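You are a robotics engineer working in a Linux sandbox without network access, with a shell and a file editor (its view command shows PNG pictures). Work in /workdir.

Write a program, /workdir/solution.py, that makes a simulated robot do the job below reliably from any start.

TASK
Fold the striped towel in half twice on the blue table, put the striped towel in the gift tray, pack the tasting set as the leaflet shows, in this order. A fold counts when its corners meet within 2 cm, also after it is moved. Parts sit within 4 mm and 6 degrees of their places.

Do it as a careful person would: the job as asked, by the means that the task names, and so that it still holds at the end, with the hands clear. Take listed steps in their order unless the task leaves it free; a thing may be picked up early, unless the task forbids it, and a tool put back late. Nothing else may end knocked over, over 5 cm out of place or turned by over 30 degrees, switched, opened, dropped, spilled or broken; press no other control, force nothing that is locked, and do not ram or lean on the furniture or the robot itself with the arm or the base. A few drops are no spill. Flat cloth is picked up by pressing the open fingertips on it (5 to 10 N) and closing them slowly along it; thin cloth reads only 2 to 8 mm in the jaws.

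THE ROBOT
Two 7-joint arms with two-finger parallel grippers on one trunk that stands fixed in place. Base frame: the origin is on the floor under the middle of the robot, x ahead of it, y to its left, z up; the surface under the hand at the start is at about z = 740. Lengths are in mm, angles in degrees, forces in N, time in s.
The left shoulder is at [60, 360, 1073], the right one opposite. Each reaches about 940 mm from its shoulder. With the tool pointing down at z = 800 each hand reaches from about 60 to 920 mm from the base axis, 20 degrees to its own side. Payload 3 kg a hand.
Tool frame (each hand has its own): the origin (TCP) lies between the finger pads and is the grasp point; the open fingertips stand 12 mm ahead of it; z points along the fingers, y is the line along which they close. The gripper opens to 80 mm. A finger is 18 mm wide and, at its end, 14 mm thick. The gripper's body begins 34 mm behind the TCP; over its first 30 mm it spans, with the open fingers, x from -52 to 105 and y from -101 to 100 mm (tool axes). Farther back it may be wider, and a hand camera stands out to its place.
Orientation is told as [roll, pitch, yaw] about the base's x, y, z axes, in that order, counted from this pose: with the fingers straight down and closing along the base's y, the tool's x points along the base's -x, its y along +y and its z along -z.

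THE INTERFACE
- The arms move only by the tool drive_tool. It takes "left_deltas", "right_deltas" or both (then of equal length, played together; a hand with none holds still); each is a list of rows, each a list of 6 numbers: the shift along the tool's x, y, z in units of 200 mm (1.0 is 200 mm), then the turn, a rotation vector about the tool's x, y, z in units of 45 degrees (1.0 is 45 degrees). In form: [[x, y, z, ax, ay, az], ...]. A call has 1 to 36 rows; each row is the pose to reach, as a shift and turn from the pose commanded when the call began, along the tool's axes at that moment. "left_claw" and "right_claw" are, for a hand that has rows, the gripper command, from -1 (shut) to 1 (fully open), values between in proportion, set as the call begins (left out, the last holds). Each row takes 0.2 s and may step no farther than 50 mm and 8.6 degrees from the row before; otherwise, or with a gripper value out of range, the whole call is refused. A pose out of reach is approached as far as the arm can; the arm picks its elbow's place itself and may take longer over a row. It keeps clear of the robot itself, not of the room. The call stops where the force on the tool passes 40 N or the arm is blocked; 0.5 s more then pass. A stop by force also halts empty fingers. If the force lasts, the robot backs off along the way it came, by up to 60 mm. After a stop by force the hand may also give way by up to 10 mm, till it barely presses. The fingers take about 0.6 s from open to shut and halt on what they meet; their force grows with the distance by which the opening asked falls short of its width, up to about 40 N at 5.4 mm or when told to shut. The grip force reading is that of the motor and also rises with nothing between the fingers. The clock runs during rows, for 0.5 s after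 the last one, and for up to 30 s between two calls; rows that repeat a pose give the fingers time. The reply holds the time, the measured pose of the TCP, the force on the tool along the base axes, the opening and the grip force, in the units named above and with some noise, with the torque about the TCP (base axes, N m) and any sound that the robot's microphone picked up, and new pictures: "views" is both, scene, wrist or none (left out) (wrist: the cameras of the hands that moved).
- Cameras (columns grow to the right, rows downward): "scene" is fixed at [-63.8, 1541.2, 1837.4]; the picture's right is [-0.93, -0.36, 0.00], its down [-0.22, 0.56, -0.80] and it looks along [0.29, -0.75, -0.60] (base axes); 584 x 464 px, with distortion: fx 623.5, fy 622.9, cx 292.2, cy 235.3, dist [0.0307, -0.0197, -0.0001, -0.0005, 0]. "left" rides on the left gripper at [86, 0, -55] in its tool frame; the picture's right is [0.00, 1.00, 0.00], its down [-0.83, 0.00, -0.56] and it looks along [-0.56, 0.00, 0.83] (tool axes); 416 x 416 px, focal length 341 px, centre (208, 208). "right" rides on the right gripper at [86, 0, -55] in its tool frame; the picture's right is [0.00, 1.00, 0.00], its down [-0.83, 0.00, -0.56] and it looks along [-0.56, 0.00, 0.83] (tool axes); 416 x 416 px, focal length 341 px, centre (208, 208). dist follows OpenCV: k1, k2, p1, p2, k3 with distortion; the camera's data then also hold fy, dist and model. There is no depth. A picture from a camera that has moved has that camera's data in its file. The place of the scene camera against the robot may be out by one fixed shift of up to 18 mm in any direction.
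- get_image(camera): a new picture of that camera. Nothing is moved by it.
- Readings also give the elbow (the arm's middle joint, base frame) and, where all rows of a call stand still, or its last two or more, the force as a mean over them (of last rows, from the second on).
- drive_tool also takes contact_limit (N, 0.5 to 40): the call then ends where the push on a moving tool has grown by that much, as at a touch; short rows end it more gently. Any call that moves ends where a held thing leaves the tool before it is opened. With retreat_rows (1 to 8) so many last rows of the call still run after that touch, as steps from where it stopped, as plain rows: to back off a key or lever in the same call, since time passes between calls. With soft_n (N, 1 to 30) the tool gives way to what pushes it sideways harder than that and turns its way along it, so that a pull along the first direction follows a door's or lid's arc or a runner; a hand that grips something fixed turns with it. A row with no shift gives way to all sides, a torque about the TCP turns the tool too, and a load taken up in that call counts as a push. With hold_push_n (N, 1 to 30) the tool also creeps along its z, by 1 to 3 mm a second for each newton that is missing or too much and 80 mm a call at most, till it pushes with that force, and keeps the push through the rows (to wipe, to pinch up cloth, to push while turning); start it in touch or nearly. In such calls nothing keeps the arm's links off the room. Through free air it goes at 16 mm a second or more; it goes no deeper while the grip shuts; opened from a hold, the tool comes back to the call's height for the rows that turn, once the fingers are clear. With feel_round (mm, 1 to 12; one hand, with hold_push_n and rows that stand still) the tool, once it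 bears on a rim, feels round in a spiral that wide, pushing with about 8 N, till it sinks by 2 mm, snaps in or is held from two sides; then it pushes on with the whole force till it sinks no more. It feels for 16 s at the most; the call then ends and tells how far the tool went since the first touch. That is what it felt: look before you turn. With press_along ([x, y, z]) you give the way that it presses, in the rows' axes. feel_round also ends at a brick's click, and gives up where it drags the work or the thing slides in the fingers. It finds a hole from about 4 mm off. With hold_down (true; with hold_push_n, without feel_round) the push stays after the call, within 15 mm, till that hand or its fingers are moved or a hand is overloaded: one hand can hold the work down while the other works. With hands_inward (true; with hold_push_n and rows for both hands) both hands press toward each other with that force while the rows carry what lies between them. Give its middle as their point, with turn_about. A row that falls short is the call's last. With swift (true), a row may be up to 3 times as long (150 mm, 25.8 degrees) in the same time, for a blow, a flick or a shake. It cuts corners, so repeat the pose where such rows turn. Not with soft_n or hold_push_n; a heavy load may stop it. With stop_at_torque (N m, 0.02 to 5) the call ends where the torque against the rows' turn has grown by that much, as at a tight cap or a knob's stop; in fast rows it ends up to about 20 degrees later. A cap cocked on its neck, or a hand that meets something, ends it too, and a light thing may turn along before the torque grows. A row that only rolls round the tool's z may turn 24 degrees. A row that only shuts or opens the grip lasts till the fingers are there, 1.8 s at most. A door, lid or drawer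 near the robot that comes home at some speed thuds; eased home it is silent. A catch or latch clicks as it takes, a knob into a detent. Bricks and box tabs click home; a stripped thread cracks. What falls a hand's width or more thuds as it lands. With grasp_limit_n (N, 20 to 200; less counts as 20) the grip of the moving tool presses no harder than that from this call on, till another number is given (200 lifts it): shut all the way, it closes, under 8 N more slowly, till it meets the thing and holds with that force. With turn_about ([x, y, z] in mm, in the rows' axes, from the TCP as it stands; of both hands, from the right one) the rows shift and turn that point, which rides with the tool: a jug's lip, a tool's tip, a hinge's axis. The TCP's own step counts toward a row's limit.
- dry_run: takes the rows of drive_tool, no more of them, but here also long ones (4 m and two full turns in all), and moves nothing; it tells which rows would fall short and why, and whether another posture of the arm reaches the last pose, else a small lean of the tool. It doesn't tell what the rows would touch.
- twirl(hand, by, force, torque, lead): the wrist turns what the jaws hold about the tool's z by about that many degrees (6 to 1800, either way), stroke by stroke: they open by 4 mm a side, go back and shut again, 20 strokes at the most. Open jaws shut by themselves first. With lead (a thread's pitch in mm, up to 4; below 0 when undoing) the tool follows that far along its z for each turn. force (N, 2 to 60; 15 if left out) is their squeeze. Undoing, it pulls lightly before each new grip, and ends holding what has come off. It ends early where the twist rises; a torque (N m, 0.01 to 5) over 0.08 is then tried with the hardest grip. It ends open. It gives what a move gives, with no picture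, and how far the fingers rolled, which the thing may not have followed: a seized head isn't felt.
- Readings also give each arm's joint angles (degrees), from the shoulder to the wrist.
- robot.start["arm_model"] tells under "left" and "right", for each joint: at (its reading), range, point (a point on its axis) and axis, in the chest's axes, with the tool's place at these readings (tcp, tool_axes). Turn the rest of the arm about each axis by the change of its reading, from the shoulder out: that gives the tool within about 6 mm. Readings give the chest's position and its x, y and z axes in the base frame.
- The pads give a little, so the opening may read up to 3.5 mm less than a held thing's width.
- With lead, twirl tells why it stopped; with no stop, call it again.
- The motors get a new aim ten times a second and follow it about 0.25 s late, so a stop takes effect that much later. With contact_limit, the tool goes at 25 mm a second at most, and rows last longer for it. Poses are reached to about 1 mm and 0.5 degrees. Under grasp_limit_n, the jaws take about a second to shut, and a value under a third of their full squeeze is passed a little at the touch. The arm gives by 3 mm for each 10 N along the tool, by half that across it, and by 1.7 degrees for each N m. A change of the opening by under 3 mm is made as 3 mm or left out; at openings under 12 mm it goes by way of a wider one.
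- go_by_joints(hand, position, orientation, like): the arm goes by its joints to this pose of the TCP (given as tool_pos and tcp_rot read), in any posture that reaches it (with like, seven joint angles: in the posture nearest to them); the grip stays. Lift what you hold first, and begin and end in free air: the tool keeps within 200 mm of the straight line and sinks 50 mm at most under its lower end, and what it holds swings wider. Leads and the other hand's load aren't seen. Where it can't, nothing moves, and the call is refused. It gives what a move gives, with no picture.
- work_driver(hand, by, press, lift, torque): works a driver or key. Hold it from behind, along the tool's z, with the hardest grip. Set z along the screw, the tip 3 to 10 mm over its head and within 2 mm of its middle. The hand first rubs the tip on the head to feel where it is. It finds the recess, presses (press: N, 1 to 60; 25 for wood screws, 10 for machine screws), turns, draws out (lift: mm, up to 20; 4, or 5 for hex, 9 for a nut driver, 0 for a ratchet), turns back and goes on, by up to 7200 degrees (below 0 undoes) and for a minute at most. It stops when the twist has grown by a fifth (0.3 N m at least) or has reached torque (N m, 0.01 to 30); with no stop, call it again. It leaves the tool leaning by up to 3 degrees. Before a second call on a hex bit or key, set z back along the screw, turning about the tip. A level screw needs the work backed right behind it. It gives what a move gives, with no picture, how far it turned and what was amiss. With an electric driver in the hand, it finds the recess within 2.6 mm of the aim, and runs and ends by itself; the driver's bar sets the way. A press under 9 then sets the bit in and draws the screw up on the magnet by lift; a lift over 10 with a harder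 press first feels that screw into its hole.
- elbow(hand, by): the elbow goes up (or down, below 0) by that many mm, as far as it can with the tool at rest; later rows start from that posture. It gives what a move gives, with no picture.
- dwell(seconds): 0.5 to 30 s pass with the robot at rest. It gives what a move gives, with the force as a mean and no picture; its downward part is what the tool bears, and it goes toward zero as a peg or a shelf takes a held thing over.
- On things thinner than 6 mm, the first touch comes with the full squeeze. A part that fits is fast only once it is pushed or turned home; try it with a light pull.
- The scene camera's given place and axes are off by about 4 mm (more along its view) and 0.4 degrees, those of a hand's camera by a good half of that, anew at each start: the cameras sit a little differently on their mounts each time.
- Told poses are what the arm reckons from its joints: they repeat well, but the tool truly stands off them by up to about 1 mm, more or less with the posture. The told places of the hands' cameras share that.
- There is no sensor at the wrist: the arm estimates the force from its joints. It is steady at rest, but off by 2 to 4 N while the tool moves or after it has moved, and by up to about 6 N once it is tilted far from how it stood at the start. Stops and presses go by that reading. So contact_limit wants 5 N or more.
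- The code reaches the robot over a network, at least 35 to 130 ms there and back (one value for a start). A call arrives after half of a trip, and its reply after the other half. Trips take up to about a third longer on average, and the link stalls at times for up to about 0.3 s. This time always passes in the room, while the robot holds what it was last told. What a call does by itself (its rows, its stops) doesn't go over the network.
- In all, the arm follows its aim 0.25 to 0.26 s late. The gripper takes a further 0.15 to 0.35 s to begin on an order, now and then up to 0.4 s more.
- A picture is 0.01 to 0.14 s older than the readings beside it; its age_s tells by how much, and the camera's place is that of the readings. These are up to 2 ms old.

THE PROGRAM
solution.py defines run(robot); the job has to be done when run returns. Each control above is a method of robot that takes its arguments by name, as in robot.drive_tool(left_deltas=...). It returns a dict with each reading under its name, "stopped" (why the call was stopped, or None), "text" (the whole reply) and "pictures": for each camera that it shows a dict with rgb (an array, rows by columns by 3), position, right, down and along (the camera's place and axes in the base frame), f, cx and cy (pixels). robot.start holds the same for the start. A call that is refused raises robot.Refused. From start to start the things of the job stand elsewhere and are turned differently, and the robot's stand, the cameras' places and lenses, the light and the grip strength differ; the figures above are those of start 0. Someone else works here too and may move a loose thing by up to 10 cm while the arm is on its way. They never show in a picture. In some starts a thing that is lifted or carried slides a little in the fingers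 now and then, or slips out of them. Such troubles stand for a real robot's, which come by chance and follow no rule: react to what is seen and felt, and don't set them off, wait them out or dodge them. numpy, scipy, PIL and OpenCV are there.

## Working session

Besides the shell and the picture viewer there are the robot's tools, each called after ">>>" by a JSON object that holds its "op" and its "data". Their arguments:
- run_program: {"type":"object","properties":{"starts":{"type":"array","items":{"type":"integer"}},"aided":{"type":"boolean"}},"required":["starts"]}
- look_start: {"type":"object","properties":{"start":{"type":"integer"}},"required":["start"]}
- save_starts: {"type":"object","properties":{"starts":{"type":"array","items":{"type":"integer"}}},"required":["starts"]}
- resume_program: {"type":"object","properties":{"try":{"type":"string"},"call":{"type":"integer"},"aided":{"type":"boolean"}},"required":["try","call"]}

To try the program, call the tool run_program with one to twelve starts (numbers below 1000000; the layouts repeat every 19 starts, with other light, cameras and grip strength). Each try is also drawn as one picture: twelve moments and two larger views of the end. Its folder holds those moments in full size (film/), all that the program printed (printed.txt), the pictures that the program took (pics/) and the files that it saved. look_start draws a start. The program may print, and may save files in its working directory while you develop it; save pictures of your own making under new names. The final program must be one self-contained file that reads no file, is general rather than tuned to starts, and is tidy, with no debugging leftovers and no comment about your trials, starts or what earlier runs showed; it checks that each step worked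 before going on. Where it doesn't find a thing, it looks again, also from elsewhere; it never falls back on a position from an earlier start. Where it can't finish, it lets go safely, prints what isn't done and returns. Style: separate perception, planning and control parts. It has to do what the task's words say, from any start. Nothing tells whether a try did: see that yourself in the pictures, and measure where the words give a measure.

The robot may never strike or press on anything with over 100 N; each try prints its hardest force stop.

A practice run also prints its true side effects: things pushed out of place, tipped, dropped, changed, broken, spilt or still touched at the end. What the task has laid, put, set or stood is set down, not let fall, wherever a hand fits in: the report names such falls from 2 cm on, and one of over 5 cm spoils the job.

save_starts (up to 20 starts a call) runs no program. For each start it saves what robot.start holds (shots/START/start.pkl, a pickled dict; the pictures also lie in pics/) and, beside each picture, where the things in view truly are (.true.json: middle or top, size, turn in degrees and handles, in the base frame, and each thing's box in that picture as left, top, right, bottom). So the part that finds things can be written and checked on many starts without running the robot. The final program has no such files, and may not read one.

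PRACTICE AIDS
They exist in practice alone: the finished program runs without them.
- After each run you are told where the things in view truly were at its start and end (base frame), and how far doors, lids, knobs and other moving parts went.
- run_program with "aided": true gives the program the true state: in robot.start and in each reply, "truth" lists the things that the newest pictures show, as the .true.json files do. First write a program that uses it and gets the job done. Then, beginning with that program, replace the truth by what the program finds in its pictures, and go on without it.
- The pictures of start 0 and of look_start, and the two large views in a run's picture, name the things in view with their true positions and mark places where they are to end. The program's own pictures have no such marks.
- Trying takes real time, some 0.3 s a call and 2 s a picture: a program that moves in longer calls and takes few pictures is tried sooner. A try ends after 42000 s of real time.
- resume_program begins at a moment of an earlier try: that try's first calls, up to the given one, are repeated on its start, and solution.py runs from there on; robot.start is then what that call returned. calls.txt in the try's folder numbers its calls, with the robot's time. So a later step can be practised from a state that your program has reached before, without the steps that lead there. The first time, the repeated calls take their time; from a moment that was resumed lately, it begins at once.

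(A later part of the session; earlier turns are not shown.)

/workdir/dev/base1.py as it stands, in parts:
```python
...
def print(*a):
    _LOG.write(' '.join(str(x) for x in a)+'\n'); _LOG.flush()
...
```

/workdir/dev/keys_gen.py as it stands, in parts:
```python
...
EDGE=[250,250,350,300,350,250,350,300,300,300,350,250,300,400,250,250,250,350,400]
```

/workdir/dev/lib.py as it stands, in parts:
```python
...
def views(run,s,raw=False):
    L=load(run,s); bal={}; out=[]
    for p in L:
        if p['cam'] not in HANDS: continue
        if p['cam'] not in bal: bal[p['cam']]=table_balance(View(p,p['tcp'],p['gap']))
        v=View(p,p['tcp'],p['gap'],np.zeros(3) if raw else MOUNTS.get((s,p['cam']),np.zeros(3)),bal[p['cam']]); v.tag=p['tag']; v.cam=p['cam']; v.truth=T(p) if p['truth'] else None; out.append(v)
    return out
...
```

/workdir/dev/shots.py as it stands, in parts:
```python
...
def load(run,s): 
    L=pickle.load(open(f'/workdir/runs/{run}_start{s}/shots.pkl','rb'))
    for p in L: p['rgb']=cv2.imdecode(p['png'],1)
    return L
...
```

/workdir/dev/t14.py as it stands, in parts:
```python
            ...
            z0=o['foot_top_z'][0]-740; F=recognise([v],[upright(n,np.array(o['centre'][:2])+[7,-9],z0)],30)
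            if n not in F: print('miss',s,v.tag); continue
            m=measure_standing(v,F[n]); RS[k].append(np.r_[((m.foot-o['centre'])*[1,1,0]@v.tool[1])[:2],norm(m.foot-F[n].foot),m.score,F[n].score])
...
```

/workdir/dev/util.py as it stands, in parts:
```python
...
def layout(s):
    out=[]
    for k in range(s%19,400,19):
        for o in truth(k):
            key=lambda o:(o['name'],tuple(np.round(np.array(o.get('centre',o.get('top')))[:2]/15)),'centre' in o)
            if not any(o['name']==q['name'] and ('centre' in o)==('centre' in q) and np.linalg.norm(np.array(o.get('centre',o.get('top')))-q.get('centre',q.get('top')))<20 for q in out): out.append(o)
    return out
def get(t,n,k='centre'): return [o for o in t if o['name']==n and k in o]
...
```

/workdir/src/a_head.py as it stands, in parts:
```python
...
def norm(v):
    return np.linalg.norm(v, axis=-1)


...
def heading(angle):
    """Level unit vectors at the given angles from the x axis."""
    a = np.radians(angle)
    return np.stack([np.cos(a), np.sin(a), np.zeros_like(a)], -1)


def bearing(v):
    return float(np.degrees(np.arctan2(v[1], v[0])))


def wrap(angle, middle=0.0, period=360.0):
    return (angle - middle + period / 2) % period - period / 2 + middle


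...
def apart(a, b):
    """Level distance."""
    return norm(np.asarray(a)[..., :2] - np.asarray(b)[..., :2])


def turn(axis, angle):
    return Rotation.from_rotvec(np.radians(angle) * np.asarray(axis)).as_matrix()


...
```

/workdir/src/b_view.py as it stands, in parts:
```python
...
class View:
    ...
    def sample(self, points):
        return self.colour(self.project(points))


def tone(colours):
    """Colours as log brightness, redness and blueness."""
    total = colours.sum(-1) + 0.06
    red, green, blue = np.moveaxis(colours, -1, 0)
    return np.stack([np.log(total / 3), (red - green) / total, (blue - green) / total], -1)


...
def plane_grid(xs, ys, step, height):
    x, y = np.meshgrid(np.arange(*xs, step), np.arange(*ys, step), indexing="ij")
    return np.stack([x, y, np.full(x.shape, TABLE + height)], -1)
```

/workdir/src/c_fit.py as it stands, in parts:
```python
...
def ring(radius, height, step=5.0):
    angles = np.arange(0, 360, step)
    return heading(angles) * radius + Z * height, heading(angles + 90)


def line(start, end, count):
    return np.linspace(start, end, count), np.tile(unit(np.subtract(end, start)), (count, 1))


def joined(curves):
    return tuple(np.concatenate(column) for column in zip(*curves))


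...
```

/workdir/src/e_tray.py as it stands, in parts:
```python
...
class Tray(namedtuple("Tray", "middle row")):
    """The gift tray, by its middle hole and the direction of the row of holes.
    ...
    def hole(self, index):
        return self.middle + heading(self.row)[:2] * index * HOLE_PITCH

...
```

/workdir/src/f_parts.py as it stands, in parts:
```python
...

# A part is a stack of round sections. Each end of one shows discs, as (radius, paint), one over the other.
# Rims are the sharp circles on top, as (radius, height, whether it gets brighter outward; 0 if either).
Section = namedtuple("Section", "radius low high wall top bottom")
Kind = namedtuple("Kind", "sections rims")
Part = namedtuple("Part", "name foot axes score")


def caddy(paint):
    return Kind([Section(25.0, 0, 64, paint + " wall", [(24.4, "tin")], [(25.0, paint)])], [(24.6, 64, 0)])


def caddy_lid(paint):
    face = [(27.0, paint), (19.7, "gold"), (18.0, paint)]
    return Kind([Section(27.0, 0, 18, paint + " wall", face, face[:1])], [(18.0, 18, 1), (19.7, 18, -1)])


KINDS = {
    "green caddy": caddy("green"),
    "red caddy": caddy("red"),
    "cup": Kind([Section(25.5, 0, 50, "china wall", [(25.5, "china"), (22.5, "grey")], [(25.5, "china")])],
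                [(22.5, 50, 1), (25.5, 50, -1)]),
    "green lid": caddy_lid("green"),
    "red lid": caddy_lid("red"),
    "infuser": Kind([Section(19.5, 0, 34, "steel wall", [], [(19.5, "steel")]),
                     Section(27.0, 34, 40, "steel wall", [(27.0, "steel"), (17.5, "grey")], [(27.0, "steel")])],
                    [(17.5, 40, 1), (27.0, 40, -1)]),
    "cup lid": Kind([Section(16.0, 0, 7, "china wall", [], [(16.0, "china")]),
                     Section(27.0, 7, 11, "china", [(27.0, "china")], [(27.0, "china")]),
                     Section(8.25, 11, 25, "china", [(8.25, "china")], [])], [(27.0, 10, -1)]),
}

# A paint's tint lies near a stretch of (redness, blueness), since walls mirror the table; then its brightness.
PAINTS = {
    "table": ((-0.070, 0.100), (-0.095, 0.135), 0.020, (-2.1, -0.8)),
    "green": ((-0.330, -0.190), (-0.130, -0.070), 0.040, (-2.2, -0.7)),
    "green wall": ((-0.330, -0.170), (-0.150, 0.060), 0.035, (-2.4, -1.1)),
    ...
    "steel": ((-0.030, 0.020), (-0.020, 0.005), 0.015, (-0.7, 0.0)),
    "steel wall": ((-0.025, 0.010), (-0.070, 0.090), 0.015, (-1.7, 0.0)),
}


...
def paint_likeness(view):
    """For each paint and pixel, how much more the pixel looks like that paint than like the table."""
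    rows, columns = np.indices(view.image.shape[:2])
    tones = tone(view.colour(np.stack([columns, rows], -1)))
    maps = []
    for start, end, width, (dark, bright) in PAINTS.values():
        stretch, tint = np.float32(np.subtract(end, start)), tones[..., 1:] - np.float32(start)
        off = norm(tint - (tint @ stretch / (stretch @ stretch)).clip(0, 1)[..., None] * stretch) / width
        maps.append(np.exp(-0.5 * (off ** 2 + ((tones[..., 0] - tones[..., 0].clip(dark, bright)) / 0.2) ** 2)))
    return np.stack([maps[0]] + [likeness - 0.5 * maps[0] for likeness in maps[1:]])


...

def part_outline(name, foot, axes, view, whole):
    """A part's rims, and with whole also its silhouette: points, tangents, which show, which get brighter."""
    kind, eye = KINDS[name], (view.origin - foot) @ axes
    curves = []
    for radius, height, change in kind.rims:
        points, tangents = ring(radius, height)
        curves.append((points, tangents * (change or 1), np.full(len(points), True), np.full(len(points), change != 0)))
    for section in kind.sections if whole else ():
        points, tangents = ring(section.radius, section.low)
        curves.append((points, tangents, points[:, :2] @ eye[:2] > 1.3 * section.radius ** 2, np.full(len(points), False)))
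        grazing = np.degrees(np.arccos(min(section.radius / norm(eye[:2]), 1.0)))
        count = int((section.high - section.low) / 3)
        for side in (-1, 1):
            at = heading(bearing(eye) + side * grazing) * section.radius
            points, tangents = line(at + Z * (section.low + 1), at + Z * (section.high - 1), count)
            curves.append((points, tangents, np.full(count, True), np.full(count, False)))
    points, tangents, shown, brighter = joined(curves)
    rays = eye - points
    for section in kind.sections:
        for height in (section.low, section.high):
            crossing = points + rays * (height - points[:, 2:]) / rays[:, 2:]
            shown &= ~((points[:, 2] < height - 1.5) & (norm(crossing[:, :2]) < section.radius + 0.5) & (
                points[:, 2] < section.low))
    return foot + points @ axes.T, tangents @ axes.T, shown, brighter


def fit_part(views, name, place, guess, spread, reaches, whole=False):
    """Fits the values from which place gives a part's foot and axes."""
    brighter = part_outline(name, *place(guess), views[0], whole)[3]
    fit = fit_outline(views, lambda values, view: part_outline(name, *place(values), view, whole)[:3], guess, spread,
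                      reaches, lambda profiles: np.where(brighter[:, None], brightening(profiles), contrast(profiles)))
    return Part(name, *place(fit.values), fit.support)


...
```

```bash
cd /workdir; python - <<'E'
s=open('/workdir/src/f_parts.py').read()
a=s.index("# A part is a stack"); b=s.index("# A paint's tint")
s=s[:a]+'''# A part is a stack of round sections. Each end of one shows discs, as (radius, paint), one over the other.
# Rims are its sharp circles seen from above: (radius, height, 1 or -1 if it gets brighter or darker outward, else 0).
# Skirts are the lower edges seen from the side: (radius, height). The jaws take it at grip, where it is width wide.
Section = namedtuple("Section", "radius low high wall top bottom")
Kind = namedtuple("Kind", "sections rims skirts grip width")
Part = namedtuple("Part", "name foot axes score")


def caddy(paint):
    body = Section(25.0, 0, 64, paint + " wall", [(24.4, "tin")], [(25.0, paint)])
    return Kind([body], [(24.4, 64.3, 0)], [(25.0, 2.2)], 50, 50.0)


def caddy_lid(paint):
    body = Section(27.0, 0, 18, paint + " wall", [(26.0, paint), (20.1, "gold"), (18.2, paint)], [(27.0, paint)])
    return Kind([body], [(18.25, 18.3, 1), (20.1, 18.3, -1), (25.4, 18.0, 0)], [(27.1, 1.1)], 15, 54.0)


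KINDS = {
    "green caddy": caddy("green"),
    "red caddy": caddy("red"),
    "cup": Kind([Section(25.5, 0, 50, "china wall", [(25.5, "china"), (22.3, "grey")], [(25.5, "china")])],
                [(22.25, 49.8, 1), (25.5, 49.9, 0)], [(24.9, 3.7)], 41, 51.0),
    "green lid": caddy_lid("green"),
    "red lid": caddy_lid("red"),
    "infuser": Kind([Section(20.5, 0, 34, "steel wall", [], [(20.5, "steel")]),
                     Section(27.0, 34, 40, "steel wall", [(27.0, "steel"), (17.5, "grey")], [(27.0, "steel")])],
                    [(17.3, 38.9, 1), (27.05, 39.9, 0)], [(27.05, 33.9), (20.5, 2.7)], 41, 54.0),
    "cup lid": Kind([Section(16.0, 0, 7, "china wall", [], [(16.0, "china")]),
                     Section(27.0, 7, 11, "china", [(27.0, "china")], [(27.0, "china")]),
                     Section(8.2, 11, 25, "china", [(8.2, "china")], [])],
                    [(26.9, 10.8, 0), (8.1, 24.3, 0)], [(26.7, 7.2)], 24, 16.5),
}

'''+s[b:]
s=s.replace('''    "steel wall": ((-0.025, 0.010), (-0.070, 0.090), 0.015, (-1.7, 0.0)),
''','''    "steel wall": ((-0.025, 0.010), (-0.070, 0.090), 0.015, (-1.7, 0.0)),
    "towel": ((-0.010, -0.020), (0.000, -0.040), 0.012, (-1.3, -0.3)),
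''')
s=s.replace("return np.stack([maps[0]] + [likeness - 0.5 * maps[0] for likeness in maps[1:]])","return np.stack([np.maximum(maps[0], 0.8 * maps[-1])] + [likeness - 0.5 * maps[0] for likeness in maps[1:-1]])")
s=s.replace('"""For each paint and pixel, how much more the pixel looks like that paint than like the table."""','"""How much each pixel looks like table or towel, then how much more like each other paint than like table."""')
a=s.index("def part_outline"); b=s.index("def fit_part")
s=s[:a]+'''def part_outline(name, foot, axes, view, whole):
    """A part's rims, and with whole also its silhouette: points, tangents, which show, which get brighter."""
    def curve(points, tangents, shown=True, change=0):
        return points, tangents * (change or 1), np.full(len(points), shown), np.full(len(points), change != 0)

    kind, eye = KINDS[name], (view.origin - foot) @ axes
    curves = [curve(*ring(radius, height), change=change) for radius, height, change in kind.rims]
    for radius, height in kind.skirts if whole else ():
        points, tangents = ring(radius, height)
        curves.append(curve(points, tangents, points[:, :2] @ eye[:2] > 1.5 * radius ** 2))
    for section in kind.sections if whole else ():
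        grazing = np.degrees(np.arccos(min(section.radius / norm(eye[:2]), 1.0)))
        for side in (-1, 1):
            at = heading(bearing(eye) + side * grazing) * section.radius
            curves.append(curve(*line(at + Z * section.low, at + Z * section.high, (section.high - section.low) // 3)))
    points, tangents, shown, brighter = joined(curves)
    rays = eye - points
    for section in kind.sections:
        for height in (section.low, section.high):
            crossing = points + rays * (height - points[:, 2:]) / rays[:, 2:]
            shown &= (points[:, 2] > section.low - 1) | (norm(crossing[:, :2]) > section.radius + 0.5)
    return foot + points @ axes.T, tangents @ axes.T, shown, brighter


'''+s[b:]
open('/workdir/src/f_parts.py','w').write(s)
E
sed -i "s/if n not in F: print('miss',s,v.tag); continue/if n not in F: print('miss',s,v.tag,end=';'); continue/" dev/t14.py; timeout 200 python dev/t14.py
cat > dev/t16.py <<'E'
exec(open('/workdir/dev/lib.py').read())
from keys_gen import EDGE
print([np.nanpercentile(tone(v.sample(np.array(get(v.truth,'striped towel')[0]['centre'])+plane_grid((-100,100),(-150,150),5,-740))).reshape(-1,3),50,axis=0).round(3).tolist() for s in(0,9,16,5,7,10) for v in views('020',s)[:1]])
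for s in range(19):
    L=layout(s); t=get(L,'gift tray')[0]; tr=Tray(np.array(t['centre'][:2])+heading(t['yaw']+90)[:2]*126,t['yaw']); H=np.array([tr.hole(k) for k in(-1,0,1)])
    out=[]
    for n in('samples carton','leaflet'):
        c=get(L,n)
        if not c: out.append(None); continue
        c=c[0]; P=np.array([h+x*heading(tr.row)[:2]+y*heading(tr.row+90)[:2] for h in H for x in(-35,0,35) for y in np.linspace(-101,101,9)])
        d=np.abs((P-c['centre'][:2])@turn(Z,c['yaw'])[:2,:2])-np.array(c['size'][:2])/2; out.append(int(norm(d.clip(0)).min()))
    be=bearing(tr.middle-SHOULDER['right'])
    print(s,EDGE[s],tr.middle.round(),'row-bear %d'%wrap(tr.row-be,0,180),norm(H-SHOULDER['right']).round(),norm(H-SHOULDER['left']).round(),out,'parts R',sorted(int(apart(o['centre'],SHOULDER['right'])) for o in L if 'centre' in o and 'size' in o and o['size'][0]<60))
E
python dev/t16.py
```

```text
miss 0 cupR_hover;miss 0 cadAR_hover;miss 0 lidAR_hover;miss 2 cupR_hover;miss 2 cadAR_hover;miss 2 cadBR_hover;miss 5 cadAR_hover;miss 5 cadBR_hover;miss 7 cadAR_hover;miss 7 cadBR_hover;miss 8 cupR_hover;miss 8 cadAR_hover;miss 8 cadBR_hover;miss 9 cupR_hover;miss 9 cadAR_hover;miss 9 cadBR_hover;miss 10 cupR_hover;miss 10 cadAR_hover;miss 10 cadBR_hover;miss 11 cupR_hover;miss 11 cadAR_hover;miss 11 cadBR_hover;miss 12 cupR_hover;miss 12 cadAR_hover;miss 12 cadBR_hover;miss 13 cupR_hover;miss 13 cadAR_hover;miss 13 cadBR_hover;miss 16 cupR_hover;miss 16 cadAR_hover;miss 18 cupR_hover;miss 18 cadAR_hover;miss 18 cadBR_hover;cup 11 [-0.13  0.32  0.91  0.93  0.76] [1.   0.46 0.26] [0.8  0.68]
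cadA 12 [-0.56  0.08  0.59  0.89  0.78] [0.56 0.48 0.23] [0.82 0.72]
cadB 11 [-0.59  0.02  0.55  0.86  0.79] [0.49 0.46 0.27] [0.76 0.72]
lidA 19 [-0.07  0.21  0.69  0.96  0.69] [0.7  0.42 0.41] [0.93 0.46]
lidB 15 [0.08 0.26 0.76 0.95 0.72] [0.86 0.38 0.29] [0.93 0.52]
inf 18 [0.13 0.19 1.31 0.99 0.71] [0.7  0.36 0.66] [0.95 0.53]
clid 20 [0.37 0.29 0.94 0.97 0.78] [0.59 0.46 0.43] [0.94 0.47]
cup 40 [-0.89 -0.06  1.3   0.65  0.73 -0.54 -0.08  0.84  0.  ] [0.86 0.64 1.07 0.81 0.12 0.92 0.3  0.99 0.46] 0.39
cadA 48 [-0.31 -0.04  0.59  0.23  0.88 -0.11 -0.07  0.52  0.  ] [0.62 0.57 0.66 0.56 0.11 0.69 0.44 0.59 0.45] 0.6
cadB 43 [-0.19  0.24  0.18  0.29  0.89 -0.27  0.06  0.37  0.  ] [0.77 0.51 0.78 0.75 0.12 1.23 0.37 0.9  0.39] 0.54
lidA 42 [-0.26 -0.02  0.02  0.13  0.93 -0.2  -0.03 -0.02  0.  ] [ 0.56  0.48  0.45 45.06  0.19  0.9   0.28  0.58 46.  ] 0.36
lidB 35 [-0.08 -0.05  0.14  0.21  0.93  0.13 -0.11  0.39  0.  ] [0.92 0.52 0.68 1.09 0.18 1.11 0.3  0.67 1.5 ] 0.19
inf 30 [-0.15 -0.13  0.03  0.16  0.88 -0.31 -0.01 -0.24  0.  ] [1.8  0.43 1.74 4.72 0.16 0.75 0.22 1.31 4.84] 0.17
clid 39 [-0.03  0.08  0.04  1.73  0.73 -0.47  0.01  0.37  0.  ] [1.28 0.54 0.99 1.78 0.08 1.8  0.37 0.96 0.45] 0.42
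23
[[-0.5360000133514404, -0.009999999776482582, -0.012000000104308128], [-0.5720000267028809, -0.014000000432133675, -0.010999999940395355], [-0.4970000088214874, -0.013000000268220901, -0.012000000104308128], [-0.5019999742507935, -0.003000000026077032, -0.01899999938905239], [-0.5099999904632568, -0.004000000189989805, -0.01600000075995922], [-0.5569999814033508, -0.014999999664723873, -0.010999999940395355]]
0 250 [ 383. -354.] row-bear -79 [341. 323. 317.] [848. 784. 720.] [242, 259] parts R [669, 733, 801, 827, 867, 958, 1014]
1 250 [ 410. -498.] row-bear -62 [410. 376. 351.] [990. 927. 864.] [223, 222] parts R [553, 611, 671, 673, 730, 787, 813]
2 350 [ 430. -286.] row-bear 70 [361. 377. 404.] [798. 745. 694.] [None, 286] parts R [827, 914, 924, 940, 1006, 1010, 1071]
3 300 [ 683. -552.] row-bear -89 [656. 652. 656.] [1065. 1105. 1147.] [None, 217] parts R [654, 731, 732, 787, 851, 908, 983]
4 350 [ 473. -410.] row-bear 74 [404. 416. 438.] [917. 874. 833.] [None, 209] parts R [706, 782, 783, 881, 945, 953, 962]
5 250 [ 428. -256.] row-bear -2 [317. 382. 448.] [700. 718. 740.] [201, 154] parts R [703, 821, 844, 884, 940, 948, 1014]
6 350 [ 600. -602.] row-bear 19 [654. 592. 530.] [1141. 1103. 1067.] [None, None] parts R [723, 787, 807, 854, 900, 924, 952]
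7 300 [ 496. -289.] row-bear -12 [377. 441. 506.] [744. 782. 823.] [208, 166] parts R [682, 717, 826, 837, 877, 917, 1019]
8 300 [ 537. -500.] row-bear -2 [563. 497. 432.] [1033.  984.  936.] [129, 283] parts R [695, 799, 801, 915, 939, 971, 1057]
9 300 [ 698. -358.] row-bear -87 [638. 638. 644.] [ 910.  961. 1013.] [None, 52] parts R [762, 817, 830, 852, 893, 919, 996]
10 350 [ 719. -312.] row-bear -67 [638. 661. 689.] [ 879.  941. 1004.] [None, None] parts R [736, 793, 896, 924, 1036, 1064, 1092]
11 250 [ 353. -254.] row-bear 24 [254. 312. 373.] [704. 681. 663.] [None, 268] parts R [769, 800, 831, 839, 946, 952, 1084]
12 300 [ 467. -568.] row-bear 30 [514. 457. 401.] [1038. 1013.  992.] [220, 290] parts R [659, 746, 767, 822, 873, 933, 952]
13 400 [ 798. -592.] row-bear 86 [780. 773. 772.] [1172. 1204. 1240.] [None, None] parts R [662, 705, 773, 808, 860, 878, 951]
14 250 [ 495. -545.] row-bear 25 [533. 473. 415.] [1032. 1004.  980.] [141, 194] parts R [660, 730, 755, 820, 830, 883, 941]
15 250 [ 605. -510.] row-bear -63 [539. 565. 597.] [ 965. 1026. 1088.] [21, 70] parts R [518, 577, 619, 659, 672, 698, 744]
16 250 [ 633. -396.] row-bear -75 [561. 574. 594.] [ 890.  948. 1008.] [None, 29] parts R [698, 718, 777, 826, 854, 879, 973]
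17 350 [ 715. -568.] row-bear 83 [698. 687. 683.] [1104. 1136. 1171.] [None, None] parts R [617, 678, 718, 808, 829, 851, 891]
18 400 [ 540. -344.] row-bear -73 [503. 480. 467.] [915. 852. 789.] [None, 271] parts R [852, 884, 923, 1001, 1073, 1101, 1117]
```

```bash
cd /workdir; python - <<'E'
s=open('/workdir/src/f_parts.py').read()
a=s.index("    for section in kind.sections if whole else ():"); b=s.index("    points, tangents, shown, brighter = joined(curves)")
s=s[:a]+s[b:]
s=s.replace("and with whole also its silhouette","and with whole also its skirts")
s=s.replace('"towel": ((-0.010, -0.020), (0.000, -0.040), 0.012, (-1.3, -0.3))','"towel": ((-0.013, -0.011), (-0.003, -0.020), 0.011, (-1.3, -0.3))')
s=s.replace("[(27.05, 33.9), (20.5, 2.7)], 41, 54.0","[(27.05, 33.9), (20.5, 2.7)], 43, 54.0")
open('/workdir/src/f_parts.py','w').write(s)
E
timeout 200 python dev/t14.py | sed 's/miss[^;]*;//g' | tail -8; python - <<'E'
import json,glob,numpy as np
E=[e for f in glob.glob('/workdir/runs/020*/errs.json') for e in json.load(open(f))]
for st in sorted(set(e[4] for e in E)):
    A=np.array([e[2]+[e[3]] for e in E if e[4]==st]); print(st,len(A),np.percentile(np.abs(A),[50,90],axis=0).round(1).tolist())
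E
grep -h -i "snap" runs/020*/log.txt | head -4 | cut -c1-260; grep -h "STOPPED" runs/020*/log.txt | cut -c1-70 | sed 's/[0-9.]*//g' | sort | uniq -c | sort -rn | head -5
```

```text
cup 40 [-0.12 -0.07  0.08  0.16  0.77 -0.24 -0.09 -0.21  0.  ] [1.02 0.65 1.44 0.87 0.16 1.04 0.29 1.34 0.46] 0.29
cadA 48 [ 0.03 -0.05 -0.01  0.16  0.92 -0.06 -0.1   0.07  0.  ] [0.53 0.53 0.5  0.49 0.1  0.62 0.38 0.35 0.45] 0.65
cadB 43 [ 0.16  0.26 -0.2   0.27  0.93 -0.01  0.03  0.04  0.  ] [0.96 0.55 0.69 0.77 0.11 1.41 0.34 0.6  0.39] 0.47
lidA 42 [-0.27 -0.01  0.03  0.13  0.92 -0.2  -0.03 -0.03  0.  ] [ 0.58  0.48  0.47 45.05  0.19  0.92  0.29  0.59 46.  ] 0.33
lidB 35 [-0.08 -0.05  0.13  0.21  0.93  0.11 -0.12  0.37  0.  ] [0.96 0.55 0.67 0.98 0.18 1.16 0.31 0.66 1.5 ] 0.2
inf 30 [-0.15 -0.16  0.02  0.16  0.9  -0.29 -0.02 -0.24  0.  ] [1.78 0.43 1.72 4.73 0.17 0.75 0.22 1.3  4.84] 0.16
clid 39 [-0.05  0.1   0.08  1.76  0.72 -0.39  0.01  0.38  0.  ] [1.3  0.55 0.99 1.78 0.07 1.8  0.38 0.95 0.45] 0.42
22
5 4 [[0.2, 0.4, 0.4, 0.4], [0.7, 0.8, 1.3, 0.4]]
6 9 [[0.3, 0.3, 0.6, 0.2], [1.3, 0.6, 2.8, 0.3]]
25 319 [[0.4, 0.4, 0.5, 0.2], [1.3, 1.0, 4.3, 0.5]]
30 208 [[0.4, 0.3, 0.3, 0.1], [0.9, 0.8, 0.8, 0.2]]
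40 489 [[0.5, 0.4, 0.5, 0.3], [1.5, 1.1, 1.3, 0.5]]
  feel z 66.9 [ 749.9 -369. ] F [-2.5, -0.6, 3.3] gap 52.6 | right joints allow a turn about the tool's z of: [80.0, -300.0] the right tool went since the first touch: [0.4, 0.5, -3.1] heard: snap stopped in row 3 (right hand): it sank and bears again, or is h
  press z 83.6 [ 533.7 -564.3] F [-6.1, -0.4, 29.0] gap 19.6 | right joints allow a turn about the tool's z of: [190.0, -220.0] heard: snap
  press z 83.7 [ 620.  -333.2] F [-5.5, -1.8, 30.6] gap 20.1 | right joints allow a turn about the tool's z of: [260.0, -100.0] heard: snap
  top z 85.1 [ 644.1 -460.1] F [2.4, -0.4, -1.5] gap 20.4 | right joints allow a turn about the tool's z of: [270.0, -80.0] heard: snap stopped in row 4 (right hand): the force on the tool changed by as much as was asked; the commanded pose now lies on the row
     82 STOPPED stopped in row  (right hand): the force on the tool changed b
     59 STOPPED stopped in row  (left hand): the force on the tool changed by
     22 STOPPED stopped in row  (right hand): it sank and bears again, or is 
      7 STOPPED stopped in row  (right hand): the force on the tool passed it
      5 STOPPED stopped in row  (right hand): the force on the tool changed 
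```

```bash
cd /workdir; ls; ls src dev; wc -l src/*; cat src/a_head.py src/b_view.py src/c_fit.py
```

```text
__pycache__
dev
pics
runs
shots
solution.py
src
start0
tmp
dev:
base0.py
base1.py
c1.py
c2.py
c3.py
c4.py
c5.py
c6.py
c7.py
col.py
e1.py
e10.py
e11.py
e12.py
e13.py
e14.py
e15.py
e16.py
e2.py
e3.py
e4.py
e5.py
e6.py
e7.py
e8.py
e9.py
keys.py
keys_gen.py
lib.py
logs.sh
map.py
mont.py
rect.py
shots.py
sum20.py
t1.py
t10.py
t11.py
t12.py
t13.py
t14.py
t15.py
t16.py
t2.py
t3.py
t4.py
t5.py
t6.py
t7.py
t8.py
t9.py
util.py

src:
a_head.py
b_view.py
c_fit.py
d_table.py
e_tray.py
f_parts.py
   62 src/a_head.py
   64 src/b_view.py
  102 src/c_fit.py
  104 src/d_table.py
   65 src/e_tray.py
  198 src/f_parts.py
  595 total
"""Fold the striped towel twice, lay it in the gift tray and pack the tasting set.

Lengths are in mm and angles in degrees, in the robot's base frame. A pose is a pair
(position, rotation matrix). The file has four parts: perception, planning, control, the job.
"""
from collections import namedtuple

import cv2
import numpy as np
from scipy.optimize import minimize
from scipy.spatial.transform import Rotation

X, Y, Z = np.eye(3)
HANDS = ("left", "right")
SHOULDER = {"left": np.array([60.0, 360.0]), "right": np.array([60.0, -360.0])}
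TABLE = 740.0
CAMERA_AT, CAMERA_ALONG = np.array([86.0, 0.0, -55.0]), np.array([-0.5615, 0.0, 0.8275])


class Trouble(Exception):
    """A step that could not be done."""


def norm(v):
    return np.linalg.norm(v, axis=-1)


def unit(v):
    return v / norm(v)[..., None]


def heading(angle):
    """Level unit vectors at the given angles from the x axis."""
    a = np.radians(angle)
    return np.stack([np.cos(a), np.sin(a), np.zeros_like(a)], -1)


def bearing(v):
    return float(np.degrees(np.arctan2(v[1], v[0])))


def wrap(angle, middle=0.0, period=360.0):
    return (angle - middle + period / 2) % period - period / 2 + middle


def above(point, height):
    """The point at a height over the table."""
    return np.array([point[0], point[1], TABLE + height])


def apart(a, b):
    """Level distance."""
    return norm(np.asarray(a)[..., :2] - np.asarray(b)[..., :2])


def turn(axis, angle):
    return Rotation.from_rotvec(np.radians(angle) * np.asarray(axis)).as_matrix()


def attitude(yaw, pitch=0.0, roll=0.0):
    return Rotation.from_euler("xyz", [roll, pitch, yaw], degrees=True).as_matrix() @ np.diag([-1.0, 1.0, -1.0])


# ======================================================================================
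# Perception
# ======================================================================================

TABLE_COLOUR = np.array([0.20, 0.28, 0.39], np.float32)


class View:
    """A hand camera's picture, colour-balanced, with the camera's corrected place."""

    def __init__(self, picture, tool, gap, mount=np.zeros(3), balance=1.0):
        self.tool, self.gap, self.skips_fingers = tool, gap, True
        self.origin = picture["position"] + tool[1] @ mount
        self.axes = np.column_stack([picture["right"], picture["down"], picture["along"]])
        self.focal, self.centre = picture["f"], np.array([picture["cx"], picture["cy"]]) - 0.5
        self.image = cv2.GaussianBlur(np.float32(picture["rgb"]), (0, 0), 0.8) * np.float32(balance)

    def project(self, points):
        local = (points - self.origin) @ self.axes
        return local[..., :2] / np.maximum(local[..., 2:], 1e-3) * self.focal + self.centre

    def shows(self, pixels):
        """Whether pixels lie in the picture and off the fingers."""
        u, v = pixels[..., 0], pixels[..., 1]
        rows, columns = self.image.shape[:2]
        fingers = (v > 0.715 * rows) & (np.abs(u - self.centre[0]) > 1.55 * self.gap - 10)
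        return (u > 1) & (v > 1) & (u < columns - 2) & (v < rows - 2) & ~(fingers & self.skips_fingers)

    def colour(self, pixels):
        """The colours at pixels; NaN where they are not seen."""
        flat = np.float32(np.clip(pixels, -9, 9999)).reshape(-1, 2)
        grid = np.resize(flat, (len(flat) // 1024 + 1, 1024, 2))
        colours = cv2.remap(self.image, grid, None, cv2.INTER_LINEAR).reshape(-1, 3)[:len(flat)]
        return np.where(self.shows(pixels)[..., None], colours.reshape(*pixels.shape[:-1], 3), np.nan)

    def sample(self, points):
        return self.colour(self.project(points))


def tone(colours):
    """Colours as log brightness, redness and blueness."""
    total = colours.sum(-1) + 0.06
    red, green, blue = np.moveaxis(colours, -1, 0)
    return np.stack([np.log(total / 3), (red - green) / total, (blue - green) / total], -1)


def table_balance(view):
    """The gains that give the table, the commonest bluish colour in the view, its usual colour."""
    colours = view.sample(plane_grid((350, 900), (-650, 650), 6, 0)).reshape(-1, 3)
    colours = colours[colours.min(-1) > 12]
    logs = np.log(colours)
    tints = logs[:, ::2] - logs[:, 1:2]
    blueness = tints[:, 1] - tints[:, 0]
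    chosen = blueness > np.percentile(blueness, 70)
    for _ in range(10):
        chosen = norm(tints - np.median(tints[chosen], 0)) < 0.12
    return TABLE_COLOUR / np.median(colours[chosen], 0)


def plane_grid(xs, ys, step, height):
    x, y = np.meshgrid(np.arange(*xs, step), np.arange(*ys, step), indexing="ij")
    return np.stack([x, y, np.full(x.shape, TABLE + height)], -1)



# ---------------------------------------------------------------- fitting outlines to edges

Fit = namedtuple("Fit", "values support")


def contrast(profiles):
    """Strength of any change of colour along profiles."""
    return norm(np.diff(np.sqrt(profiles), axis=1))


def brightening(profiles):
    return np.diff(np.sqrt(profiles.sum(-1)), axis=1)


def find_edges(view, points, tangents, reach, strength):
    """The strongest edge across an outline near each of its points: pixels, normals, which were found and seen.

    An outline runs anticlockwise as the camera sees it; profiles run from its inside outward.
    """
    pixels = view.project(points)
    normals = unit(view.project(points + tangents) - pixels)[:, ::-1] * [-1, 1]
    steps = np.arange(-reach - 1, reach + 1.1, 0.5)
    profiles = view.colour(pixels[:, None] + steps[:, None] * normals[:, None])
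    seen = ~np.isnan(profiles).any((1, 2))
    middles = steps[:-1] + 0.25
    slopes = cv2.GaussianBlur(np.nan_to_num(strength(profiles)), (5, 1), 1.0)
    peak = np.argmax(slopes * np.exp(-0.5 * (middles / reach) ** 2), 1).clip(1, len(middles) - 2)
    before, at, after = (slopes[np.arange(len(peak)), peak + k] for k in (-1, 0, 1))
    offsets = middles[peak] + (0.25 * (after - before) / np.maximum(2 * at - before - after, 1e-9)).clip(-0.5, 0.5)
    return pixels + offsets[:, None] * normals, normals, seen & (at > 0.007) & (np.abs(offsets) < reach), seen


def fit_outline(views, outline, guess, spread, reaches, strength=contrast):
    """Fits the values that place a thing to the edges in the views, searching ever nearer to its outline.

    outline(values, view) gives its points, their tangents and which of them that view should show.
    """
    values = np.array(guess, float)

    def misses(trial):
        return np.concatenate([((view.project(outline(trial, view)[0][used]) - pixels) * normals).sum(1)
                               for view, used, pixels, normals in matches])

    for reach in reaches:
        matches, sought = [], 0
        for view in views:
            points, tangents, shown = outline(values, view)
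            pixels, normals, found, seen = find_edges(view, points, tangents, reach, strength)
            used = found & shown
            matches.append((view, used, pixels[used], normals[used]))
            sought += (seen & shown).sum()
        errors = misses(values)
        slopes = np.column_stack([misses(values + 0.01 * step) - errors for step in np.diag(spread)]) / 0.01
        change = np.zeros(len(values))
        for soft in np.geomspace(reach, max(reach / 5, 0.7), 6):
            weighted = slopes.T / (1 + ((errors + slopes @ change) / soft) ** 2) ** 2 / 4
            change = -np.linalg.solve(weighted @ slopes + np.eye(len(values)), weighted @ errors + (values - guess) / spread)
        values = values + change * spread
    return Fit(values, (np.abs(misses(values)) < 1.3).sum() / max(sought, 0.3 * shown.sum(), 1))


def ring(radius, height, step=5.0):
    angles = np.arange(0, 360, step)
    return heading(angles) * radius + Z * height, heading(angles + 90)


def line(start, end, count):
    return np.linspace(start, end, count), np.tile(unit(np.subtract(end, start)), (count, 1))


def joined(curves):
    return tuple(np.concatenate(column) for column in zip(*curves))


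# ---------------------------------------------------------------- the camera's place on the hand

PAD_EDGES = np.array([[(8.8, 8.0, 9.7), (8.8, 2.0, 9.7)],
                      [(8.8, 9.3, -5.0), (8.8, 9.3, 8.0)],
                      [(-5.0, 7.9, -5.7), (7.0, 7.9, -5.7)]])


def pad_outline(mount, view):
    """The edges of the two dark finger pads as a camera that is off by the mount would see them."""
    edges = PAD_EDGES + Y * view.gap / 2
    points, tangents = joined(line(*ends, 12) for ends in np.concatenate([edges, edges[:, ::-1] * [1, -1, 1]]))
    position, rotation = view.tool
    return position + (points - mount[..., None, :]) @ rotation.T, tangents @ rotation.T, np.full(len(points), True)


def find_mount(view):
    """How far the camera sits from its told place, along the tool's axes, from where it sees the pads."""
    view.skips_fingers = False
    points, tangents, _ = pad_outline(np.zeros(3), view)
    normals = unit(view.project(points + tangents) - view.project(points))[:, ::-1] * [-1, 1]
    across, along = np.arange(-7, 7.1, 0.5), np.arange(-11, 11.1, 1.0)
    shifts = np.stack(np.meshgrid(across, across, along), -1).reshape(-1, 3) @ view.axes.T @ view.tool[1]
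    pixels = view.project(pad_outline(shifts, view)[0])
    outside, inside = (np.log(view.colour(pixels + side * normals).sum(-1) + 0.05) for side in (2, -2))
    best = shifts[np.argmax(np.nan_to_num(outside - inside).clip(-0.2, 0.5).mean(1))]
    return fit_outline([view], pad_outline, best, [3.0] * 3, (4, 2), brightening)
```

```bash
cd /workdir; cat src/d_table.py src/e_tray.py
```

```text
# ---------------------------------------------------------------- the table and the towel

Table = namedtuple("Table", "edge right left")
CELL, MAP_CORNER = 3.0, np.array([150.0, -840.0])
MAP = plane_grid((MAP_CORNER[0], 1150), (MAP_CORNER[1], 840), CELL, 0)
TOWEL_DEPTH, TOWEL_WIDTH = 297.0, 395.0


def overhead(views, height=0.0):
    """The tones of a level plane, seen from above, in each view."""
    return np.stack([tone(view.sample(MAP + Z * height)) for view in views])


def blueness(tones):
    return tones[..., 2] - tones[..., 1]


def usually(test, tones):
    """Where a test holds in at least half of the views that see the place."""
    return 2 * test.sum(0) >= np.maximum(np.isfinite(tones[..., 0]).sum(0), 1)


def morph(mask, operation, size):
    width = 2 * int(size / CELL / 2) + 1
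    kernel = cv2.getStructuringElement(cv2.MORPH_ELLIPSE, (width, width))
    return cv2.morphologyEx(np.uint8(mask), operation, kernel) > 0


def patches(mask):
    count, labels = cv2.connectedComponents(np.uint8(mask))
    return [labels == label for label in range(1, count)]


def rectangle(mask):
    """The corners of the smallest rectangle round a patch: near left, near right, far right, far left."""
    corners = cv2.boxPoints(cv2.minAreaRect(np.float32(MAP[mask][:, :2]))).astype(float)
    return np.array(sorted(corners, key=lambda corner: wrap(bearing(corner - corners.mean(0)), 270)))


def sides(corners):
    """Mean depth and width of a quadrangle."""
    lengths = norm(corners - np.roll(corners, -1, 0))
    return lengths[1::2].mean(), lengths[::2].mean()


def onto_table(profiles):
    """Strength of the change to the table's blue along profiles."""
    return np.diff((profiles[..., 2] - profiles[..., 0]).clip(-0.03, 0.25), axis=1)


def bare_table(views):
    """Where some view sees the table's own top."""
    return morph((blueness(overhead(views)) > 0.135).any(0), cv2.MORPH_CLOSE, 15)


def find_table(views):
    top = max(patches(morph(bare_table(views), cv2.MORPH_OPEN, 15)), key=np.sum, default=None)
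    if top is None or top.sum() * CELL ** 2 < 1e5:
        return None
    first = np.argmax(top.sum(1) * CELL > 300)
    ys = MAP[0, top[first + 4:first + 100].sum(0) * CELL > 45, 1]
    return measure_edge(views, Table(MAP[first, 0, 0], ys.min(), ys.max()))


def measure_edge(views, table):
    """The table with its near edge measured anew."""
    def outline(values, _):
        return *line(above((values[0], table.right), 0), above((values[0], table.left), 0), 120), np.full(120, True)

    return table._replace(edge=fit_outline(views, outline, [table.edge], [5.0], (6, 3), onto_table).values[0])


def on_table(table, points, margin=0.0):
    x, y = points[..., 0], points[..., 1]
    return (x > table.edge + margin) & (y > table.right + margin) & (y < table.left - margin)


def cloth_patch(views, table, height):
    """The striped white patch on the table."""
    tones = overhead(views, height)
    white = usually((tones[..., 0] > -1.15) & (np.abs(blueness(tones) + 0.02) < 0.085), tones) & on_table(table, MAP)
    red = usually((tones[..., 1] > 0.09) & (tones[..., 2] > -0.07), tones) & on_table(table, MAP)
    stripes = red & morph(white, cv2.MORPH_CLOSE, 20)
    sheets = patches(morph(morph(white | stripes, cv2.MORPH_CLOSE, 9), cv2.MORPH_OPEN, 66))
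    sheet = max(sheets, key=lambda patch: (patch & stripes).sum(), default=None)
    if sheet is None or (sheet & stripes).sum() * CELL ** 2 < 400:
        return None
    return morph(sheet, cv2.MORPH_DILATE, 15) & (white | red)


def find_cloth(views, table, height):
    """The corners of the towel, open or folded, as far as it lies on the table."""
    def outline(values, _):
        corners = [above(corner, height) for corner in values.reshape(4, 2)]
        points, tangents = joined(line(0.95 * a + 0.05 * b, 0.05 * a + 0.95 * b, 30)
                                  for a, b in zip(corners, corners[1:] + corners[:1]))
        return points, tangents, np.full(len(points), True)

    patch = cloth_patch(views, table, height)
    if patch is None:
        return None
    return fit_outline(views, outline, rectangle(patch).ravel(), [10.0] * 8, (12, 6, 3), onto_table).values.reshape(4, 2)


# ---------------------------------------------------------------- the tray

HOLE_RADIUS, HOLE_PITCH, INSERT_TOP, TRAY_FLOOR = 26.1, 65.6, 20.2, 5.0


class Tray(namedtuple("Tray", "middle row")):
    """The gift tray, by its middle hole and the direction of the row of holes.

    Seen from above with the holes at the top, the row runs from left to right.
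    """

    def hole(self, index):
        return self.middle + heading(self.row)[:2] * index * HOLE_PITCH

    def compartment(self):
        """The middle of the part that takes the towel."""
        return self.middle + heading(self.row - 90)[:2] * 160

    def outside(self, points, centre, halves):
        local = (points[..., :2] - centre) @ turn(Z, self.row)[:2, :2]
        return (np.abs(local) - halves).max(-1)

    def covers(self, points, margin):
        return self.outside(points, self.middle + heading(self.row - 90)[:2] * 126, (104, 165)) < margin

    def contains(self, points, margin):
        return self.outside(points, self.compartment(), (99, 126)) < margin


def gilding(profiles):
    """Strength of the rise of the insert's gold along profiles."""
    return np.diff(profiles @ np.array([0.6, 0.4, -0.7]), axis=1)


def hole_outline(values, view):
    """The rim of a hole at x and y, but for where a thin strip of its wall blurs it."""
    points, tangents = ring(HOLE_RADIUS, INSERT_TOP)
    points = points + above(values, 0)
    rays = points - view.origin
    wall = (unit(rays) * np.cross(tangents, Z)).sum(1) * (INSERT_TOP - TRAY_FLOOR)
    return points, tangents, (wall < 0.3) | (wall > 0.011 * norm(rays))


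def insert_outline(values, view):
    """The three holes, from the middle one's x and y and the direction of their row."""
    return joined(hole_outline(Tray(values[:2], values[2]).hole(index), view) for index in (-1, 0, 1))


def find_tray(views):
    tones = overhead(views, INSERT_TOP)
    gold = usually((tones[..., 2] < -0.09) & (tones[..., 1] < -0.62 * tones[..., 2]), tones)
    found = []
    for patch in patches(morph(gold, cv2.MORPH_CLOSE, 60)):
        corners = rectangle(patch)
        depth, width = sides(corners)
        if 170 < max(depth, width) < 230 and 50 < min(depth, width) < 100:
            row = bearing(corners[0] - corners[1 if width > depth else 3])
            found.append(fit_outline(views, insert_outline, [*corners.mean(0), row], [10, 10, 5], (8, 4, 2), gilding))
    best = max(found, key=lambda fit: fit.support, default=None)
    if best is None or best.support < 0.5:
        return None
    trays = [Tray(best.values[:2], best.values[2] + about) for about in (0, 180)]
    return min(trays, key=lambda tray: np.nanmean(blueness(tones)[:, tray.covers(MAP, -20)] > 0.135))
```

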